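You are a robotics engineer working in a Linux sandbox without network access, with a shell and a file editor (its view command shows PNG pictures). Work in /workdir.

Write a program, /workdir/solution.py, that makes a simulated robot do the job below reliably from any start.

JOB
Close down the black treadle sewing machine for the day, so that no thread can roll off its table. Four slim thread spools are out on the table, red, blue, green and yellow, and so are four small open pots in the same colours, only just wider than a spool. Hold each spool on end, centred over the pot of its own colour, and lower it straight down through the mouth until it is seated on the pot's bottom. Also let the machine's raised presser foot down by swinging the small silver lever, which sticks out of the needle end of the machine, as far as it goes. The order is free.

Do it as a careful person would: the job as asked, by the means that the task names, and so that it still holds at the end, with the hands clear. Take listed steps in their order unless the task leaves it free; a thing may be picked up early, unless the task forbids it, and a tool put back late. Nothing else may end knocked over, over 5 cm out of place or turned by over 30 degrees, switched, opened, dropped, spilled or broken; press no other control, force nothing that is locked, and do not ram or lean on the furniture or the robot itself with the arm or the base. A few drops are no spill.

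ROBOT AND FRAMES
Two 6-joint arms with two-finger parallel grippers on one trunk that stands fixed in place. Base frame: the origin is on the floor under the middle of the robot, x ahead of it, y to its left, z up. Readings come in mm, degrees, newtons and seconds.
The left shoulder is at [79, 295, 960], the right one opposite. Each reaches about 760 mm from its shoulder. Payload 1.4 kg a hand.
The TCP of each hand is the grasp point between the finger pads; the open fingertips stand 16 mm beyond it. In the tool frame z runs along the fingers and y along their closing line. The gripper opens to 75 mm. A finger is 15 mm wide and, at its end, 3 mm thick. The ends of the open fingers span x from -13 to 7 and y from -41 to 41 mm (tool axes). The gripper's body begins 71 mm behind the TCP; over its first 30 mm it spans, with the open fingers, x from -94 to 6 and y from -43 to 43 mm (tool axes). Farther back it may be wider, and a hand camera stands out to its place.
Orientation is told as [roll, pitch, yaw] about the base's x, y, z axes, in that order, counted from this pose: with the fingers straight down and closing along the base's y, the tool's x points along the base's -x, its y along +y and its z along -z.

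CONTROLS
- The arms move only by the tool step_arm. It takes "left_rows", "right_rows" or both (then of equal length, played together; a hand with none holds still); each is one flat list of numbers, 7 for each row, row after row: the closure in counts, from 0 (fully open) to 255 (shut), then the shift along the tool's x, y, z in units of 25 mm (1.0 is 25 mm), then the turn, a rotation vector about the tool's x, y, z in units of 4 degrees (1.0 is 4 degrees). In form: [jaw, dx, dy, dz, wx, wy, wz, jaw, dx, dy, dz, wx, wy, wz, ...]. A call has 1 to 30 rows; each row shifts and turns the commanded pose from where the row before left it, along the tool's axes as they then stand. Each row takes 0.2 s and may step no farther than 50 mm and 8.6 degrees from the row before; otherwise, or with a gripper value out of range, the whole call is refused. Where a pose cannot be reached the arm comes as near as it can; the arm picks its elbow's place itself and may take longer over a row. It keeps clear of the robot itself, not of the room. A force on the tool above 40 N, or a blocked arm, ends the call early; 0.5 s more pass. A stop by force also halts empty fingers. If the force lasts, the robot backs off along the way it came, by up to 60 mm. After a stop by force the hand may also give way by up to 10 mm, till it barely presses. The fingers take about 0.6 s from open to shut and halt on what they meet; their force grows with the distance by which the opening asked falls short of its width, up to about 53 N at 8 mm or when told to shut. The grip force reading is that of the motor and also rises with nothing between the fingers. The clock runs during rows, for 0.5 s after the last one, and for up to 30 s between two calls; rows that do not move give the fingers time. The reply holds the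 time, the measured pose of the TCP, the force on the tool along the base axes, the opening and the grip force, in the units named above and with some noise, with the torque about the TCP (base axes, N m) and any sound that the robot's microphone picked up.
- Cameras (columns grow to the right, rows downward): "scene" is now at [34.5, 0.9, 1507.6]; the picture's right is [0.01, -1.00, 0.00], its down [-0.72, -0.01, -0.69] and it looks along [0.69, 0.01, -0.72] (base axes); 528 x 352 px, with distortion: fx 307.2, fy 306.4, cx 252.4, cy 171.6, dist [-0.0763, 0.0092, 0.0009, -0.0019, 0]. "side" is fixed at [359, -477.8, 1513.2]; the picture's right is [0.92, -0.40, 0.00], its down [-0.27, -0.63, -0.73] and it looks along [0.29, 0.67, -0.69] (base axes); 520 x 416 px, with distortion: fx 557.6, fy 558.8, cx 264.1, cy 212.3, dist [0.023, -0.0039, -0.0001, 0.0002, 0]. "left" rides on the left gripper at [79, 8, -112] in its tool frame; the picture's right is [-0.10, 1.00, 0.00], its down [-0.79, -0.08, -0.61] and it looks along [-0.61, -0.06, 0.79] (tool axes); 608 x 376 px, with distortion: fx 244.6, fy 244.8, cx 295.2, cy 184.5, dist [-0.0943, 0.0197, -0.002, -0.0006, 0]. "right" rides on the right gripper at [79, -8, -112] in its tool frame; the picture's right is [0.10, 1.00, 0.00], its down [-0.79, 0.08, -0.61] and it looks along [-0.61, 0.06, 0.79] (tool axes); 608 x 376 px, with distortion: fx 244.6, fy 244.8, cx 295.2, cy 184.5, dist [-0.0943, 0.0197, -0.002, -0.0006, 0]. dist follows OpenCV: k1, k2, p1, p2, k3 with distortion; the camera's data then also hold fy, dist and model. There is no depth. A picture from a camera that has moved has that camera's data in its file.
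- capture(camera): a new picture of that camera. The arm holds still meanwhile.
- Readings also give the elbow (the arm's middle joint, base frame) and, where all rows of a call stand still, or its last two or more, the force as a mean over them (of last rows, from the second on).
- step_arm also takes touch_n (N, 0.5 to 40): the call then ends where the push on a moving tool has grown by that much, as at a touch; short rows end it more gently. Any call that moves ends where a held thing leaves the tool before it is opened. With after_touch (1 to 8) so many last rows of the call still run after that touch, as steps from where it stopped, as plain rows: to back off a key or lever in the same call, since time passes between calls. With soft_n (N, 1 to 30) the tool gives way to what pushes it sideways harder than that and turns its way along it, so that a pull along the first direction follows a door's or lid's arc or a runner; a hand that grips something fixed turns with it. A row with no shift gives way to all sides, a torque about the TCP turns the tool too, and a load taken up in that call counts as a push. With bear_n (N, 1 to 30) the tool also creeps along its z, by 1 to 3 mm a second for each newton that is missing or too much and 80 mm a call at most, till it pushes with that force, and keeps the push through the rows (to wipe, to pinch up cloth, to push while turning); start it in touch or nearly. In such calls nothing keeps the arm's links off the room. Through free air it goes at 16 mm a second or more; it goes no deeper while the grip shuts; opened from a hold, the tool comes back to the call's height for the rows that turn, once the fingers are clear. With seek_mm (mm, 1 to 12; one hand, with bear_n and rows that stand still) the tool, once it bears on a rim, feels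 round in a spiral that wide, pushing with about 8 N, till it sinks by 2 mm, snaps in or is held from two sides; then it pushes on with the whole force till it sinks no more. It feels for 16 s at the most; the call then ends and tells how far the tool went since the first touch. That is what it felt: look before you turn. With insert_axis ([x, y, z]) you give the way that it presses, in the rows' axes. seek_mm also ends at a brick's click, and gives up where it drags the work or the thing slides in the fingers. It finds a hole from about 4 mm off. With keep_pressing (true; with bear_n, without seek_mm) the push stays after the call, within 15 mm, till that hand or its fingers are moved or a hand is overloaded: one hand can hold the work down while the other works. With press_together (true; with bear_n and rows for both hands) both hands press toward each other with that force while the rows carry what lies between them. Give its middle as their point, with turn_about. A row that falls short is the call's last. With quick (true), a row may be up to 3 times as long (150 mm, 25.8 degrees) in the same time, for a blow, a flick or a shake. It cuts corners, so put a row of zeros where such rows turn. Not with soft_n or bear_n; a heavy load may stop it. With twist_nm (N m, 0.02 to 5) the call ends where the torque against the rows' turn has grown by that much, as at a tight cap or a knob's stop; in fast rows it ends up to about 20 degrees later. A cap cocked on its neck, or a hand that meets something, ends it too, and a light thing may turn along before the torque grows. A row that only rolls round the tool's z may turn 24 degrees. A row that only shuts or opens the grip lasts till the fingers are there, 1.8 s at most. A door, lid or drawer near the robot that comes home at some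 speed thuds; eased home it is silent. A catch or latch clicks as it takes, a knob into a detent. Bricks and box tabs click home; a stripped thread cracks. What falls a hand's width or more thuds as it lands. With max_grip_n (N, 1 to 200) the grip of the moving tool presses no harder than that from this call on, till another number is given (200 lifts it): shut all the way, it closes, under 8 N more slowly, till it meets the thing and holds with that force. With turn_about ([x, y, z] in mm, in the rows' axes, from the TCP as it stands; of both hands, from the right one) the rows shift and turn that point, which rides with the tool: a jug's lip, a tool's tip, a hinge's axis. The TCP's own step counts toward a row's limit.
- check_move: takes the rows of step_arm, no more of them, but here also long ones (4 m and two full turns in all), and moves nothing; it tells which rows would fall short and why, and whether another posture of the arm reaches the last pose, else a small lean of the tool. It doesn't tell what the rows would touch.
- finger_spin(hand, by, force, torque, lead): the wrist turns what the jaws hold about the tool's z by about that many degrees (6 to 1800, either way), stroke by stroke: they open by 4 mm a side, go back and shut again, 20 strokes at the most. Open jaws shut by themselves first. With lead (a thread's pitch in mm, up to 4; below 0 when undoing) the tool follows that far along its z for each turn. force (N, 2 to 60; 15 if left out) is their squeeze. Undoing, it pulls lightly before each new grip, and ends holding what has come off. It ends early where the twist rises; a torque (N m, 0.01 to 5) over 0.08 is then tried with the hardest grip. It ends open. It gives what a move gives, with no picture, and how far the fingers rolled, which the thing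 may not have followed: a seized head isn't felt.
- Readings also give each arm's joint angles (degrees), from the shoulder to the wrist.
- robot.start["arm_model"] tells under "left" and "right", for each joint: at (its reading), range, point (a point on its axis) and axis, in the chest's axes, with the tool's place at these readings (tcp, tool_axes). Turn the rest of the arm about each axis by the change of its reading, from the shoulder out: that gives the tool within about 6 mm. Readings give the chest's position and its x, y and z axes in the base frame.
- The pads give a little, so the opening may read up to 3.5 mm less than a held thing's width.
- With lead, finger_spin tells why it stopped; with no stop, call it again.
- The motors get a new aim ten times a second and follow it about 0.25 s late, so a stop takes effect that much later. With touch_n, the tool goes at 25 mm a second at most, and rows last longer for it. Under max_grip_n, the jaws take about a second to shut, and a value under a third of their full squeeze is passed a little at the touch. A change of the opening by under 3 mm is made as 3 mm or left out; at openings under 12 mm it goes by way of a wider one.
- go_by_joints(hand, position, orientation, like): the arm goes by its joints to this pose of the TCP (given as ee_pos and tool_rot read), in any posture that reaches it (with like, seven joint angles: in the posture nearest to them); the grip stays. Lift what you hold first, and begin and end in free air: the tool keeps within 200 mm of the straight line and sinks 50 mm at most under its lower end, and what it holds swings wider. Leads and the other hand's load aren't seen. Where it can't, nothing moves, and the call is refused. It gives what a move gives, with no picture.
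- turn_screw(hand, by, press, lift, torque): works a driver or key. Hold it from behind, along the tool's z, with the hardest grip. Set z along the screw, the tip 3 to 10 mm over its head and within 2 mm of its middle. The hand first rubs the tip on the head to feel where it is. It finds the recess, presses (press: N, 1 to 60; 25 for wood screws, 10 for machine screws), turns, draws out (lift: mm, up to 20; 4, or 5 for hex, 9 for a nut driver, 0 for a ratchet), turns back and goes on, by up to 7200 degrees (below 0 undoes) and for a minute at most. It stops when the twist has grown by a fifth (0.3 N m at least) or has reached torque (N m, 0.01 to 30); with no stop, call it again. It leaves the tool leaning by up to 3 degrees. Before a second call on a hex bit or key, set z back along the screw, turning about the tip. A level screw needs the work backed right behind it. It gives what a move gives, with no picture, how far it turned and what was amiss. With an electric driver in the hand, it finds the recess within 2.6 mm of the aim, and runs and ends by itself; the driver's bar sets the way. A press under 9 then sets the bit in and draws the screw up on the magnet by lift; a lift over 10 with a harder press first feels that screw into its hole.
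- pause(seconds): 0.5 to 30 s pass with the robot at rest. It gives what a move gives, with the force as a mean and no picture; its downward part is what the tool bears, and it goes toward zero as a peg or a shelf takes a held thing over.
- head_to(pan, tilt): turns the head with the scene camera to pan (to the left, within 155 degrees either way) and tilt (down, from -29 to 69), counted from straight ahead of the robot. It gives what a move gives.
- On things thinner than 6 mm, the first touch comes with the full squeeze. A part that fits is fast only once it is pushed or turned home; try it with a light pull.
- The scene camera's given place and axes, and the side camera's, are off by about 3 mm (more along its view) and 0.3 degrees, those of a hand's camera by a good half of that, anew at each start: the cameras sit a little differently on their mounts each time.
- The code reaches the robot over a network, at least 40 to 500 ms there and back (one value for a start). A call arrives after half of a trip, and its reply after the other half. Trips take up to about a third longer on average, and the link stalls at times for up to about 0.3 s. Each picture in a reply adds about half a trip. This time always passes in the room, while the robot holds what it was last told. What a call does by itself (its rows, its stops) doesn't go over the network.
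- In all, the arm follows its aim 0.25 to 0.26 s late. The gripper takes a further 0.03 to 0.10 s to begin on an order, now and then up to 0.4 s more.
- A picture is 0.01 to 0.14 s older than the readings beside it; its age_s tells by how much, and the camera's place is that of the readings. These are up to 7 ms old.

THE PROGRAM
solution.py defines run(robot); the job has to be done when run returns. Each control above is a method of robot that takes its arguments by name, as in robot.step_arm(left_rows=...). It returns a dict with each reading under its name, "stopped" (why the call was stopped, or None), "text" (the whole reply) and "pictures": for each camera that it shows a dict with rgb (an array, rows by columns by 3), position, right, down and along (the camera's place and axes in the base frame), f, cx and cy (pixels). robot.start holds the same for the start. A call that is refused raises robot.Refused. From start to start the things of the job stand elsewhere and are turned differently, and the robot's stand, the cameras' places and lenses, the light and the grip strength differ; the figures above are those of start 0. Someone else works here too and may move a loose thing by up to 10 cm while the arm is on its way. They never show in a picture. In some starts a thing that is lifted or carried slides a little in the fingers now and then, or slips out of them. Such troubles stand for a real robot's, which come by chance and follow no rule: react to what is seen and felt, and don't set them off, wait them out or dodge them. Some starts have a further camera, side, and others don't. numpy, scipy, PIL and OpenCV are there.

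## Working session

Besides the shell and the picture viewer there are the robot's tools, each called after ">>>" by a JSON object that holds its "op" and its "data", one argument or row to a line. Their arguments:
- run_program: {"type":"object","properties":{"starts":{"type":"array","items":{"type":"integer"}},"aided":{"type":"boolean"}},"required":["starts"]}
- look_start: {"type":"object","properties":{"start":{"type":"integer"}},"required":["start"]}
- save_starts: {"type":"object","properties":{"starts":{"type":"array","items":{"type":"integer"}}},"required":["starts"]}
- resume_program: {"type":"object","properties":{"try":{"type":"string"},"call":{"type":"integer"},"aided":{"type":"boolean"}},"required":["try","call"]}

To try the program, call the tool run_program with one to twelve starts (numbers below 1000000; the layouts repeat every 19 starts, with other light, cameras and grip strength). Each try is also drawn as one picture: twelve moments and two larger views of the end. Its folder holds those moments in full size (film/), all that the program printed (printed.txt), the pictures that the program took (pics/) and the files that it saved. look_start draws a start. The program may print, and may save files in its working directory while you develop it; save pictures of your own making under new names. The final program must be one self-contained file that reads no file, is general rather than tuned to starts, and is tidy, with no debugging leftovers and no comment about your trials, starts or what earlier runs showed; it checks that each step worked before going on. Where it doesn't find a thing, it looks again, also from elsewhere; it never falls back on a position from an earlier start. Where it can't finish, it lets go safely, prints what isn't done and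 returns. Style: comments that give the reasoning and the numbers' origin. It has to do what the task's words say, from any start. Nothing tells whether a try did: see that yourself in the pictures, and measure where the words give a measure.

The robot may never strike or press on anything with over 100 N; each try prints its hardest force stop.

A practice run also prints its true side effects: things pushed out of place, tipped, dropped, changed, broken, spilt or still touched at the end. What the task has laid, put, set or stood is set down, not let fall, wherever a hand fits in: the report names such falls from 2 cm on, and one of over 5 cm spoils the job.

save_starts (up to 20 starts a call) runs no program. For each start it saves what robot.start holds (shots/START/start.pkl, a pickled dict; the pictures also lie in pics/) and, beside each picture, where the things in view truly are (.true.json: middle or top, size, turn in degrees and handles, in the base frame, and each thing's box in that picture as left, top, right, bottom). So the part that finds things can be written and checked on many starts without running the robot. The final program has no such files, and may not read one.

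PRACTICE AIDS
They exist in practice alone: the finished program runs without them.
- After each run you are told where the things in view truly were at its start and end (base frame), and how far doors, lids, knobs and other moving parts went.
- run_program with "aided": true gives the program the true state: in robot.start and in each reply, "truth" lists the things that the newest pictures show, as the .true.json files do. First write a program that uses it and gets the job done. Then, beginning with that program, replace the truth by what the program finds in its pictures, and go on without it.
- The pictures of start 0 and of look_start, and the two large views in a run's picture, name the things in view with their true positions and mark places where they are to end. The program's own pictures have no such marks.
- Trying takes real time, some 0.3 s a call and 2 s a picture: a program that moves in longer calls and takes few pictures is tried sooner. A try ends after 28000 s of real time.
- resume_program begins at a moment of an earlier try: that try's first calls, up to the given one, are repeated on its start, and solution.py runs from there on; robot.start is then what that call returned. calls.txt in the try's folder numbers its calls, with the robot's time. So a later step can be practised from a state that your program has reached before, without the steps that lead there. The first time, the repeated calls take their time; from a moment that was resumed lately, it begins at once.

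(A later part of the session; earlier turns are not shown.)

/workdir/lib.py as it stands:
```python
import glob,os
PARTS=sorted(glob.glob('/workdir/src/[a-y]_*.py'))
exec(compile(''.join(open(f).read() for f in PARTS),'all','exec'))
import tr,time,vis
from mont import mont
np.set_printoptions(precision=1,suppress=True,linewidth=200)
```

```bash
cd /workdir; cat src/g_job.py src/z_dev.py; cat build.sh tv.sh replay.py; ls runs
```

```text
# ---------------------------------------------------------------------------- the job
GRIP_N = 22  # holds a spool from swinging and does it no harm
PARKED = {"left": frame([250, 480, 1050], hand_axes(20, 30)),  # out of the head's view
          "right": frame([300, -330, 1000], hand_axes(0, 45))}
HEAD_VIEWS = ((0, 50), (-18, 46), (18, 54), (0, 62))


class Job:
    def __init__(self, robot):
        self.robot = robot
        left, right = Arm(robot, "left"), Arm(robot, "right")
        left.partner, right.partner = right, left
        self.arms = {"left": left, "right": right}
        self.world = World(robot, self.arms)

    # ---- moving
    def follow(self, arm, path, **options):
        stopped = arm.follow(path, **options)
        if stopped:
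            raise Trouble(f"the {arm.side} arm was stopped: {stopped}")

    def travel(self, arm, goal):
        arm.go(arm.fk(arm.command))
        self.follow(arm, route(self.world, arm, goal))

    def slide(self, arm, goal, pace=8, **options):
        path = straight_line(self.world, arm, goal, pace)
        if arm.slack(path[-1]) < -4:
            raise Trouble(f"the {arm.side} arm is at the end of its reach")
        self.follow(arm, path, **options)

    def rise(self, arm, height):
        self.slide(arm, shifted(self.world.tool(arm), height * UP))

    def settle(self, arm, goal, point, tolerance, watch):
        """Move to a goal, which every look revises, till a point of the load is level with it
        within the tolerance."""
        for _ in range(9):
            self.slide(arm, goal())
            watch()
            rest = goal() @ inverse(self.world.tool(arm))
            miss = apply(rest, point()) - point()
            if np.hypot(*miss[:2]) < tolerance and abs(miss[2]) < 2.5 and rest[2, 2] > 0.999:
                return
        raise Trouble(f"the {arm.side} hand stays {np.linalg.norm(miss):.1f} mm off its aim")

    # ---- looking
    def watch(self, names, things):
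        """Look with these cameras; each of the things has to be seen by one of them."""
        seen = set().union(*(self.world.look(name)[0] for name in names))
        for thing in things:
            if thing not in seen:
                raise Trouble(f"the {thing.name} is not seen where it was")

    def survey(self):
        """Find the machine and the loose things with the head, turning it if need be."""
        world = self.world
        for pan, tilt in HEAD_VIEWS:
            self.arms["left"].hear(self.robot.head_to(pan=pan, tilt=tilt))
            if world.machine.anchor is None:
                world.capture("scene")
                pose = find_machine(world)
                if pose is None:
                    continue
                world.place(world.machine, pose, [9, 9, 0, 0, 0, 2.5])
            for thing in world.look("scene")[1] - {world.machine}:
                if not thing.seated:
                    thing.anchor = None
            if world.jar is None:
                world.jar = find_jar(world)
            find_things(world)
            world.look("scene")
            if len(world.things) == 8 and world.jar is not None:
                return

    # ---- the spools
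    def take(self, arm, spool, yaw, pitch, eyes):
        world, planned = self.world, self.world.foot(spool)

        def over(height, back=0):
            pose = holding(world.foot(spool), yaw, pitch)
            return shifted(pose, height * UP - back * unit(pose[:3, 2] * [1, 1, 0]))

        def watch(names=eyes):
            self.watch(names, [spool])
            if np.linalg.norm(world.foot(spool) - planned) > 20:
                raise Trouble(f"the {spool.name} has been moved")
            if gap(world, apply(over(0), hull(arm, OPEN)), [spool]) < 1:
                raise Trouble(f"there is no room round the {spool.name}")

        arm.grip(OPEN)
        self.travel(arm, over(100, 80))
        watch(eyes[:1])
        self.travel(arm, over(55, 10))
        watch()
        for height, tolerance in ((GRIP_DEPTH + 10, 4), (0, 2.2)):
            self.settle(arm, lambda: over(height), lambda: world.tool(arm)[:3, 3], tolerance, watch)
        arm.grip(0, GRIP_N)
        # The pads give up to 3.5 mm, and the spool is 23 to 25 mm across.
        if not 17 < arm.opening < 28:
            raise Trouble(f"the fingers shut to {arm.opening:.0f} mm on the {spool.name}")
        world.attach(spool, arm.side)
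        world.loosen(spool, [0.5, 2.5, 0.3, 2.5, 1, 0])  # the closing pads centre it
        self.watch(eyes, [spool])
        self.rise(arm, POT_H + 20)
        self.watch(eyes, [spool])

    def upright(self, arm, spool, foot):
        """Pose of the TCP at which the held spool stands upright on this point."""
        held = self.world.pose(spool)
        return frame(foot, turn_onto(held[:3, 2], UP)) @ shifted(self.world.tool(arm), -held[:3, 3])

    def put(self, arm, spool, pot, yaw, eyes):
        world = self.world

        def over(height):
            return self.upright(arm, spool, world.foot(pot) + height * UP)

        def watch():
            self.watch(eyes, [spool, pot])

        above = over(POT_H + 20)
        spin = frame(world.foot(pot), turn([0, 0, yaw - bearing([0, 0], above[:3, 2])]))
        self.travel(arm, spin @ shifted(above, -world.foot(pot)))
        watch()
        for height, tolerance in ((POT_H + 6, 1.2), (POT_H - 7, 2.5),
                                  (POT_FLOOR + 12, 3)):
            self.settle(arm, lambda: over(height), lambda: world.foot(spool), tolerance, watch)
        # Aiming 5 mm below the floor seats the spool for sure, with about 2 N.
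        self.slide(arm, over(POT_FLOOR - 5), pace=3, free=False)
        watch()
        arm.grip(OPEN)
        world.place(spool, shifted(world.pose(pot), POT_FLOOR * UP), [1.5, 1.5, 3, 2, 2, 0])
        spool.seated = True
        self.rise(arm, GRIP_DEPTH + 25)
        watch()

    def store_next(self, colours):
        world = self.world
        colour, arm, pitch, take_yaw, put_yaw = plan(world, colours)
        spool, pot, other = world.spools[colour], world.pots[colour], arm.partner
        spots = [world.foot(spool), world.foot(pot)]
        post = lookout(world, other, spots, [holding(spots[0], take_yaw, pitch),
                                             holding(spots[1], put_yaw, pitch)])
        if hand_gap(apply(post, hull(other)), apply(world.tool(arm), hull(arm))) < 60:
            self.travel(arm, PARKED[arm.side])
        self.travel(other, post)
        world.look(other.side)
        eyes = [arm.side, other.side]
        self.take(arm, spool, take_yaw, pitch, eyes)
        self.put(arm, spool, pot, put_yaw, eyes)

    def run(self):
        for side, arm in self.arms.items():
            arm.go(PARKED[side])
        self.survey()
        for _ in range(4):
            self.store_next([c for c in COLOURS if not self.world.spools[c].seated])
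        for side, arm in self.arms.items():
            self.travel(arm, PARKED[side])


def run(robot):
    Job(robot).run()


# ======== dev only
import pickle, traceback, time as _time
np.set_printoptions(precision=1, suppress=True, linewidth=250)
_LOG = []
_TR = None
def note(*a):
    global _TR
    if _TR is None: _TR = open(globals().get('TRACE', 'trace.txt'), 'w')
    print(*a, file=_TR, flush=True)
def _strip(r):
    r = dict(r)
    if r.get('pictures'): r['pictures'] = {k: {**v, 'rgb': cv2.imencode('.png', np.asarray(v['rgb'], np.uint8))[1]} for k, v in r['pictures'].items()}
    return r
class Spy:
    def __init__(self, robot):
        self.robot, self.start, self.Refused, self.n, self.truth = robot, robot.start, robot.Refused, 0, []
        _LOG.append(('start', {}, _strip(robot.start)))
    def __getattr__(self, name):
        def call(**kw):
            self.n += 1
            try: r = getattr(self.robot, name)(**kw)
            except self.Refused as e:
                _LOG.append((name, kw, str(e))); note(self.n, name, 'REFUSED', e); raise
            _LOG.append((name, kw, _strip(r)))
            if r.get('truth'): self.truth = r['truth']
            if name != 'capture':
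                side = kw.get('hand') or ('left' if 'left_rows' in kw else 'right')
                extra = {k: v for k, v in kw.items() if 'rows' not in k and k not in ('hand', 'position', 'orientation', 'like')}
                snd = [l for l in r.get('text', '').split('\n') if 'sound' in l.lower() or 'heard' in l.lower()]
                note(self.n, name[:4], side[0].upper(), len(kw.get(side + '_rows', [])) // 7, extra or '', 't%.0f' % r['time'], r[side + '_ee_pos'], 'F', r.get(side + '_mean force') or r[side + '_wrist_force'], 'w', r[side + '_grip_width'], r[side + '_finger_force'], r['stopped'] or '', *snd)
            return r
        return call
def short(t): return 'M' if t.kind == 'machine' else t.colour[0] + t.kind[0]
def overlay(w):
    p = w.picture; S = 2
    im = cv2.resize(np.asarray(p.data['rgb'], np.uint8), None, fx=S, fy=S, interpolation=cv2.INTER_CUBIC)
    views = w.clear_views(w.x)
    for t in w.things + [w.machine] * (w.machine.anchor is not None):
        for colour, pts, nr, px in w.contours(t, w.seen_from(t), views[t]):
            off = p.edges(colour, px, nr, 2)
            for q, o in zip(px, off): cv2.circle(im, tuple(((q + .5) * S - .5).round().astype(int).tolist()), 1, (255, 255, 255) if abs(o) < 1.5 else (255, 0, 255), -1)
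    for arm in w.arms.values():
        if arm.side != w.name:
            for q in p.project(apply(inverse(w.camera(w.name)) @ w.tool(arm), hull(arm))): cv2.circle(im, tuple(((q + .5) * S - .5).round().astype(int).tolist()), 1, (0, 255, 255), -1)
    return im
_look = World.look
def _dlook(self, name):
    t0 = _time.process_time(); before = self.camera(name) if name != 'scene' else None
    seen, missing = _look(self, name)
    o = [self.robot.n, 'LOOK', name, ' '.join('%s%s%d/%d' % (short(t), '' if t in seen else '!' if t in missing else '?', *c) for t, c in self.counts.items())]
    if self.moved: o += ['MOVED', [short(t) for t in self.moved]]
    if before is not None: o += ['dcam', untwist(inverse(before) @ self.camera(name)).round(1)]
    for c in COLOURS:
        s, p = self.spools[c], self.pots[c]
        if s.holder and p.anchor is not None:
            f = lambda x: self.pose(s, x)[:3, 3] - self.pose(p, x)[:3, 3]
            d, J = jacobian(f, self.x, self.columns(s.holder, [s, p]))
            o += ['| rel', d, 'sd', np.sqrt(np.diag(J @ self.P @ J.T)), 'tilt', np.degrees(self.pose(s)[:2, 2]), 'inhand', apply(inverse(self.tool(self.arms[s.holder])) @ self.pose(s), SPOOL_H * UP)]
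    note(*o, '%.1fs' % (_time.process_time() - t0))
    if globals().get('OVER'): OVER(self)
    return seen, missing
World.look = _dlook
def _wrap(name):
    f = getattr(Job, name)
    def g(self, *a, **k):
        note('==', name, *[getattr(x, 'name', None) or getattr(x, 'side', None) or (round(x, 1) if isinstance(x, float) else x) for x in a if not isinstance(x, np.ndarray)])
        try: return f(self, *a, **k)
        except Trouble as e: note('TROUBLE in', name, e); raise
        finally:
            if name in ('survey', 'put'): note('   est', *['%s%s' % (short(t), self.world.foot(t)) for t in self.world.things], 'M', self.world.machine.anchor is not None and self.world.foot(self.world.machine), 'jar', self.world.jar)
    setattr(Job, name, g)
for _n in ('survey', 'take', 'put', 'recover', 'lower_foot', 'set_down', 'stand_up'):
    if hasattr(Job, _n): _wrap(_n)
def run(robot):
    try: (globals().get('EXPERIMENT') or Job.run)(Job(Spy(robot)))
    except Exception as e: note(traceback.format_exc()); print('EXC', repr(e))
    finally:
        if not globals().get('REPLAY'): pickle.dump(_LOG, open('log.pkl', 'wb'))
_follow = Arm.follow
def _dfollow(self, path, **k):
    q0, c0 = self.q.copy(), self.command.copy()
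    r = _follow(self, path, **k)
    if globals().get('JOINTS'):
        f = lambda v: ' '.join('%6.2f' % x for x in v)
        note('      want', f(path[-1] - q0), '| got', f(self.q - q0), '| cmd-q', f(self.command - self.q), '| miss', (self.fk(self.q) - self.fk(path[-1]))[:3, 3])
    return r
Arm.follow = _dfollow
#!/bin/bash
# build.sh [final | extra.py]
cd /workdir
if [ "$1" = final ]; then cat src/[a-y]_*.py > solution.py; else cat src/[a-z]_*.py $1 > solution.py; fi
python3 -m py_compile solution.py && wc -l solution.py
#!/bin/bash
# compact trace: tv.sh RUN from to
if [ "$1" = r ]; then f=replay.txt; else f=$(ls -d runs/$1*)/trace.txt; fi
sed -E 's/ [0-9.]+s$//; s/dcam \[[^]]*\]//; s/ +/ /g; s/\[ /[/g; s/ \]/]/g' $f | sed -n "${2:-1},${3:-999}p" | cut -c1-230
"""replay.py RUN [n1,n2..] : feed the logged replies to the present code; overlays of these call numbers to v/o_N.png"""
import sys,glob,pickle,cv2,numpy as np
from PIL import Image
def unstrip(r):
    r=dict(r)
    if r.get('pictures'): r['pictures']={k:{**v,'rgb':cv2.imdecode(v['rgb'],1)} for k,v in r['pictures'].items()}
    return r
class Fake:
    class Refused(Exception): pass
    def __init__(self,run): self.log=pickle.load(open(glob.glob(f'runs/{run}*/log.pkl')[0],'rb')); self.start=unstrip(self.log[0][2]); self.k=0
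    def __getattr__(self,name):
        def call(**kw):
            self.k+=1
            if self.k>=len(self.log): raise SystemExit
            n,k,r=self.log[self.k]
            if n!=name or k.get('camera')!=kw.get('camera'): print('diverged at',self.k,n,name); raise SystemExit
            if isinstance(r,str): raise self.Refused(r)
            return unstrip(r)
        return call
def load(extra=''):
    G={'TRACE':'replay.txt','REPLAY':True}
    exec(compile(''.join(open(f).read() for f in sorted(glob.glob('src/[a-z]_*.py')))+extra,'solution.py','exec'),G); return G
if __name__=='__main__':
    G=load(open(sys.argv[3]).read() if len(sys.argv)>3 else ''); want=[int(x) for x in sys.argv[2].split(',')] if len(sys.argv)>2 else []
    def over(w):
        if w.robot.n in want: Image.fromarray(G['overlay'](w)).save(f'v/o_{w.robot.n}.png')
        if want and w.robot.n>=max(want): raise SystemExit
    G['OVER']=over
    G['run'](Fake(sys.argv[1]))
002_start0
003_start0
004_start0
004_start4
005_start0
006_start0
007_start0
008_start0
009_start0
010_start0
```

```bash
cd /workdir; ./tv.sh 010 1 120; ls runs/010_start0; cat t8.py; cat x.py | head -50
```

```text
1 go_b L 0 {'like': [-48.108005765065634, -16.53303394548661, 0.0, 104.426968124115, 65.11822427862447, 76.37491875627296, -24.82384612076335]} t2 [250.6, 481.2, 1050.2] F [3.3, -1.2, 0.2] w 75.0 0.0 
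2 go_b R 0 {'like': [-11.06198453843525, -38.73373017508026, 0.0, 134.36877907589272, 39.90219896420136, 82.20245198186427, -7.870778826054157]} t3 [301.3, -330.8, 1001.1] F [2.8, 1.2, 2.5] w 75.0 0.1 
== survey
3 head R 0 {'pan': 0, 'tilt': 50} t4 [300.1, -330.6, 1001.1] F [0.9, 0.6, 1.9] w 75.0 0.1 
5 LOOK scene M80/80
6 LOOK scene rs21/22 bs22/23 gs22/22 ys21/22 rp32/34 bp33/33 gp31/31 yp28/29 M80/80
 est rs[462. 159.1 760.] bs[514.2 126.4 760.] gs[606.1 83.4 760.] ys[661.1 -113.6 760.] rp[439.4 111.3 760.] bp[489.7 60.8 760.] gp[575.6 10.3 760.] yp[737.8 -58.6 760.] M [722.2 223.4 760.] jar [784. -156. 760.]
7 go_b R 0 {'like': [-11.061984538435256, -38.7337301750691, 0.0, 134.36877907590113, 39.90219896418178, 82.20245198186427, -7.8707788260541625]} t9 [300.0, -330.6, 1000.8] F [1.2, 0.9, 2.3] w 75.0 0.0 
8 step R 25 t15 [415.6, -137.6, 905.8] F [2.7, 0.3, -0.6] w 75.0 0.1 
9 LOOK right rs20/20 bs22/22 gs34/37 ys49/51 rp52/52 bp51/51 gp70/71 yp58/62 M71/71 
== take left green spool -21.6 35 ['left', 'right']
10 step L 3 t17 [250.6, 481.0, 1049.9] F [2.46, 0.99, 1.96] w 44.1 0.0 
11 go_b L 0 {'like': [-48.10800576506563, -16.533033945483417, 0.0, 104.42696812412879, 65.11822427860747, 76.37491875627296, -24.82384612076335]} t18 [250.5, 481.0, 1049.9] F [2.0, 1.2, 1.5] w 44.1 0.1 
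12 step L 30 t25 [528.1, 144.8, 926.1] F [-0.4, 2.0, 0.7] w 44.1 0.0 
13 step L 7 t27 [528.0, 111.6, 914.4] F [-0.9, 1.5, -1.6] w 44.1 0.1 
14 LOOK left bs27/34 gs73/77 ys46/52 bp51/51 gp108/111 yp37/38 M80/80 MOVED ['bs'] 
15 go_b L 0 {'like': [22.01871126313213, 30.80142728401353, 0.0, 83.9562881514901, 30.037889667515582, 90.22034408122708, 0.31468709388562627]} t29 [528.0, 111.6, 914.4] F [-0.5, 1.5, -1.1] w 44.1 0.0 
16 step L 16 t32 [592.1, 80.2, 870.0] F [-1.4, -0.2, -0.1] w 44.1 0.1 
17 LOOK left gs90/105 ys59/66 gp125/140 yp32/32 M80/80 
18 LOOK right rs18/21 bs22/22 gs34/37 ys51/52 rp52/52 bp57/57 gp70/72 yp58/62 M69/69 
19 step L 11 t36 [600.3, 76.5, 846.8] F [-5.0, 2.4, -0.8] w 44.1 0.1 
20 LOOK left gs95/106 ys71/72 gp124/140 yp21/21 M80/80 MOVED ['yp'] 
21 LOOK right rs18/21 bs23/23 gs35/37 ys51/52 rp52/52 bp57/57 gp70/72 yp59/62 M69/70 
22 step L 12 t40 [600.4, 76.3, 817.7] F [-7.0, 3.0, 0.6] w 44.1 0.1 
23 LOOK left bs14/17 gs91/106 ys70/74 bp12/13 gp121/140 M67/67 
24 LOOK right rs16/21 bs23/23 gs22/24 ys49/51 rp52/52 bp57/57 gp70/72 yp58/63 M68/69 
25 step L 7 {'max_grip_n': 22} t45 [600.5, 76.2, 818.0] F [0.73, -0.23, 0.32] w 23.0 19.9 
26 LOOK left bs13/17 gs87/106 ys67/74 bp11/13 gp124/140 yp26/26 M67/68 MOVED ['yp'] | rel [31.2 72.4 -0.] sd [0.5 0.4 0.4] tilt [-0.7 -0.4] inhand [-0.5 0. 1.1]
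27 LOOK right rs16/21 bs22/22 gs25/27 ys51/52 rp52/52 bp57/57 gp69/72 yp56/62 M68/69 MOVED ['yp'] | rel [31.1 72.4 -0.1] sd [0.5 0.4 0.5] tilt [-0.7 -0.4] inhand [-0.5 0. 1.2]
28 step L 17 t50 [599.7, 76.6, 873.9] F [-8.7, 3.2, -2.6] w 23.0 20.2 
29 LOOK left gs93/106 ys61/69 gp116/140 yp83/84 M53/54 | rel [30.1 73.1 55.8] sd [0.5 0.4 0.5] tilt [-0.7 -0.5] inhand [-0.7 0. 0.7]
30 LOOK right rs17/22 bs22/22 gs36/37 ys50/52 rp52/52 bp57/57 gp81/87 yp58/64 M75/76 MOVED ['yp'] | rel [30.3 73. 55.3] sd [0.5 0.3 0.5] tilt [-0.5 -0.6] inhand [-0.8 -0. 1.2]
== put left green spool green pot -29.3 ['left', 'right']
31 go_b L 0 {'like': [22.932667568777706, 53.25175696776332, 0.0, 54.70397115425397, 36.960549779673116, 91.80037762178537, 0.9825623602593337]} t52 [599.9, 76.7, 874.2] F [-2.8, 1.5, -1.9] w 23.0 19.8 
32 step L 14 t56 [569.8, 5.6, 876.8] F [0.0, 0.6, -1.2] w 23.0 19.7 
33 LOOK left gs76/86 ys62/67 gp?47/120 yp14/14 M35/36 MOVED ['gp'] | rel [-6.8 6.5 57.8] sd [0.7 0.5 0.6] tilt [-0.1 0.1] inhand [-0.5 -0. 1.2]
34 LOOK right rs19/21 bs23/23 gs45/47 ys49/51 rp52/52 bp55/56 gp84/87 yp57/62 M74/75 MOVED ['gp'] | rel [0.8 2. 57.7] sd [0.9 0.9 0.5] tilt [-0.2 0.1] inhand [-0.6 -0. 1.2]
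35 step L 8 t59 [568.6, 5.0, 861.8] F [-5.4, 4.2, -1.0] w 23.0 20.4 
36 LOOK left gs60/71 ys54/56 gp63/112 yp11/11 M38/38 MOVED ['gp'] | rel [-3.1 2.7 42.7] sd [0.6 0.4 0.5] tilt [0.2 -0.1] inhand [-0.3 0. 1.6]
37 LOOK right rs20/21 bs22/22 gs31/35 ys48/51 rp52/52 bp55/56 gp72/74 yp58/63 M68/70 | rel [-1.9 1.9 42.3] sd [0.5 0.3 0.6] tilt [0.8 -0.5] inhand [-0.9 -0. 2.2]
38 step L 6 t62 [569.8, 4.4, 860.7] F [7.6, -5.1, 0.1] w 23.0 20.3 
39 LOOK left gs58/69 ys52/56 gp94/114 yp13/13 M38/38 MOVED ['gp'] | rel [0.1 0.7 40.6] sd [0.5 0.3 0.5] tilt [0. -0.2] inhand [-0.7 -0. 2.3]
40 LOOK right rs20/21 bs23/23 gs30/34 ys49/51 rp52/52 bp56/56 gp72/73 yp56/63 M68/69 | rel [0.2 0.7 40.5] sd [0.4 0.3 0.6] tilt [0.4 -0.4] inhand [-1. -0.1 2.6]
41 step L 6 t65 [569.5, 4.8, 862.1] F [8.3, -4.7, 0.1] w 23.0 20.2 
42 LOOK left gs57/69 ys53/58 gp!20/111 yp14/15 M37/37 MOVED ['gp'] | rel [-9.1 6.6 41.9] sd [4.2 4.1 0.5] tilt [0.1 -0.1] inhand [-1. -0.1 2.6]
43 LOOK right rs20/22 bs23/23 gs31/33 ys49/52 rp51/51 bp55/56 gp73/74 yp58/63 M67/69 MOVED ['yp'] | rel [0.3 0.8 41.8] sd [1. 0.9 0.6] tilt [0.3 -0.2] inhand [-1.2 -0.1 2.8]
44 step L 8 t69 [573.1, 2.8, 856.5] F [-2.7, 1.0, -0.6] w 23.0 19.9 
45 LOOK left gs67/76 ys57/63 gp70/116 yp14/14 M36/37 | rel [5.7 -1.8 36.7] sd [0.5 0.3 0.5] tilt [-1.6 0.2] inhand [-1.1 -0.1 2.9]
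46 LOOK right rs20/22 bs21/21 gs29/31 ys50/51 rp51/51 bp55/56 gp48/67 yp59/63 M68/69 | rel [5.4 -1.6 36.9] sd [0.4 0.3 0.6] tilt [-1.8 0.3] inhand [-0.9 -0.1 2.7]
47 step L 7 t72 [573.2, 3.1, 856.4] F [-1.7, 1.2, -0.9] w 23.0 19.7 
48 LOOK left gs60/68 ys58/62 gp93/115 yp15/15 M37/37 MOVED ['gp'] | rel [4.6 -0.6 36.9] sd [0.5 0.4 0.5] tilt [-1.2 0.3] inhand [-0.9 -0.1 2.6]
49 LOOK right rs18/21 bs22/22 gs29/30 ys50/51 rp51/51 bp56/56 gp72/72 yp58/63 M67/69 | rel [4.8 -0.7 36.9] sd [0.4 0.3 0.6] tilt [-1.2 0.3] inhand [-0.9 -0.1 2.7]
50 step L 7 t75 [573.5, 2.7, 856.4] F [1.5, 0.1, 0.8] w 23.0 20.5 
51 LOOK left gs59/68 ys57/62 gp64/114 yp15/15 M37/37 MOVED ['gp'] | rel [2. 1. 37.] sd [0.6 0.4 0.5] tilt [-1. 0.3] inhand [-0.9 -0.1 2.6]
52 LOOK right rs18/21 bs22/22 gs28/29 ys50/51 rp51/51 bp56/56 gp69/71 yp58/63 M68/69 | rel [3.4 0. 36.8] sd [0.5 0.3 0.6] tilt [-0.8 0.2] inhand [-1.1 -0.1 2.9]
53 step L 7 t78 [572.6, 2.4, 856.6] F [3.8, -2.9, 1.4] w 23.0 19.9 
54 LOOK left gs59/68 ys57/60 gp101/114 yp15/15 M37/37 MOVED ['gp'] | rel [3.9 -0.3 37.] sd [0.5 0.3 0.5] tilt [-0.7 0.2] inhand [-1. -0.1 2.9]
55 LOOK right rs19/21 bs22/22 gs30/30 ys49/51 rp51/51 bp56/56 gp69/69 yp58/63 M68/69 | rel [3.9 -0.3 37.] sd [0.4 0.3 0.6] tilt [-0.6 0.2] inhand [-1.1 -0.1 3.]
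56 step L 7 t82 [574.7, 1.2, 856.1] F [-5.7, 4.1, -0.9] w 23.0 20.4 
57 LOOK left gs60/67 ys60/63 gp102/115 yp15/16 M37/37 MOVED ['gp'] | rel [4.4 -0.5 36.9] sd [0.5 0.3 0.5] tilt [-1.5 0.7] inhand [-1.1 -0.1 2.8]
58 LOOK right rs19/21 bs22/22 gs26/30 ys49/51 rp51/51 bp55/56 gp72/72 yp59/63 M70/70 | rel [4.5 -0.6 36.9] sd [0.4 0.3 0.6] tilt [-1.6 0.8] inhand [-1. -0.1 2.7]
59 step L 7 t85 [574.8, -0.6, 856.9] F [6.9, -3.7, 1.0] w 23.0 20.5 
60 LOOK left gs58/68 ys61/63 gp97/114 yp16/17 M37/37 MOVED ['gp'] | rel [3.8 -0.7 37.1] sd [0.5 0.4 0.5] tilt [-0.8 0.5] inhand [-1. -0.1 2.6]
61 LOOK right rs19/21 bs22/22 gs27/30 ys49/52 rp51/51 bp56/56 gp72/72 yp59/63 M68/69 | rel [3.7 -0.6 37.1] sd [0.4 0.3 0.6] tilt [-0.7 0.5] inhand [-1. -0.1 2.7]
62 step L 7 t88 [574.2, -0.5, 856.1] F [-7.5, 5.2, -1.0] w 23.0 19.9 
63 LOOK left gs59/66 ys58/62 gp66/113 yp15/15 M37/37 MOVED ['gp'] | rel [0.9 1.9 36.7] sd [0.6 0.4 0.5] tilt [-0.8 0.2] inhand [-1. -0.1 2.7]
64 LOOK right rs19/21 bs22/22 gs25/30 ys48/52 rp51/51 bp56/56 gp71/71 yp59/63 M68/69 | rel [2. 1.1 36.5] sd [0.5 0.3 0.6] tilt [-0.7 0.1] inhand [-1.2 -0.1 2.9]
65 step L 7 t91 [575.2, -0.5, 856.5] F [-6.2, 3.2, -1.1] w 23.0 20.4 
66 LOOK left gs60/66 ys58/62 gp64/113 yp16/16 M37/37 MOVED ['gp'] | rel [1.9 1.2 37.2] sd [0.6 0.4 0.5] tilt [-0.6 0.3] inhand [-1.2 -0.1 3.]
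67 LOOK right rs19/21 bs22/22 gs26/30 ys48/52 rp51/51 bp55/56 gp71/72 yp58/63 M67/69 | rel [2.4 0.8 37.] sd [0.4 0.3 0.6] tilt [-0.2 0.1] inhand [-1.5 -0.1 3.3]
68 step L 7 t94 [575.4, -2.1, 856.1] F [-5.5, 3.5, 0.2] w 23.0 20.2 
69 LOOK left gs62/67 ys63/65 gp87/114 yp16/17 M37/37 MOVED ['gp'] | rel [3.4 -0. 37.] sd [0.5 0.4 0.5] tilt [-1.2 0.4] inhand [-1.4 -0.2 3.3]
70 LOOK right rs19/21 bs22/22 gs29/31 ys48/52 rp51/51 bp55/56 gp71/72 yp57/63 M69/69 | rel [3.4 -0. 37.] sd [0.4 0.3 0.6] tilt [-0.9 0.2] inhand [-1.5 -0.2 3.5]
TROUBLE in put the left hand stays 6.9 mm off its aim
 est rs[463.1 152.5 760.] bs[515.1 120.3 760.] gs[584.2 -1.6 797.] ys[661.7 -118.8 760.] rp[441.3 105.6 760.] bp[490.8 54.9 760.] gp[580.8 -1.6 760.] yp[735.2 -61.6 760.] M [719.3 217.2 760.] jar [784. -156. 760.]
Traceback (most recent call last):
 File "solution.py", line 1303, in run
 try: (globals().get('EXPERIMENT') or Job.run)(Job(Spy(robot)))
 ~~~~~~~~~~~~~~~~~~~~~~~~~~~~~~~~~~~~~~~~^^^^^^^^^^^^^^^^^
 File "solution.py", line 1220, in run
 self.store_next([c for c in COLOURS if not self.world.spools[c].seated])
 ~~~~~~~~~~~~~~~^^^^^^^^^^^^^^^^^^^^^^^^^^^^^^^^^^^^^^^^^^^^^^^^^^^^^^^^^
 File "solution.py", line 1213, in store_next
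 self.put(arm, spool, pot, put_yaw, eyes)
 ~~~~~~~~^^^^^^^^^^^^^^^^^^^^^^^^^^^^^^^^
 File "solution.py", line 1295, in g
 try: return f(self, *a, **k)
 ~^^^^^^^^^^^^^^^
 File "solution.py", line 1190, in put
 self.settle(arm, lambda: over(height), lambda: world.foot(spool), tolerance, watch)
 ~~~~~~~~~~~^^^^^^^^^^^^^^^^^^^^^^^^^^^^^^^^^^^^^^^^^^^^^^^^^^^^^^^^^^^^^^^^^^^^^^^^
 File "solution.py", line 1107, in settle
 raise Trouble(f"the {arm.side} hand stays {np.linalg.norm(miss):.1f} mm off its aim")
<run_path>.Trouble: the left hand stays 6.9 mm off its aim

calls.txt
film
film.png
log.pkl
pics
printed.txt
solution.py
trace.txt
from lib import *
import replay,sys
np.set_printoptions(precision=2,suppress=True,linewidth=220)
F=replay.Fake(sys.argv[1]); s=sys.argv[2]; lo,hi=int(sys.argv[3]),int(sys.argv[4]); a=Arm(F,s)
for n,(name,kw,r) in enumerate(F.log):
    if name=='go_by_joints' and kw['hand']==s:
        o=kw['orientation']; T=frame(kw['position'],turn([0,0,o[2]])@turn([0,o[1],0])@turn([o[0],0,0])@FINGERS_DOWN); a.read(r)
    if name=='step_arm' and s+'_rows' in kw:
        q0=a.q
        for v in np.array(kw[s+'_rows']).reshape(-1,7)[:,1:]*[25,25,25,4,4,4]: T=T@twist(v)
        a.read(r); c=a.ik(T)-a.lead.mean(0)
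        if lo<=n<=hi: print(n,'want',c-q0,'got',a.q-q0,'wantxyz',(a.fk(c)-a.fk(q0))[:3,3],'gotxyz',(a.fk(a.q)-a.fk(q0))[:3,3])
JOINTS=1
```

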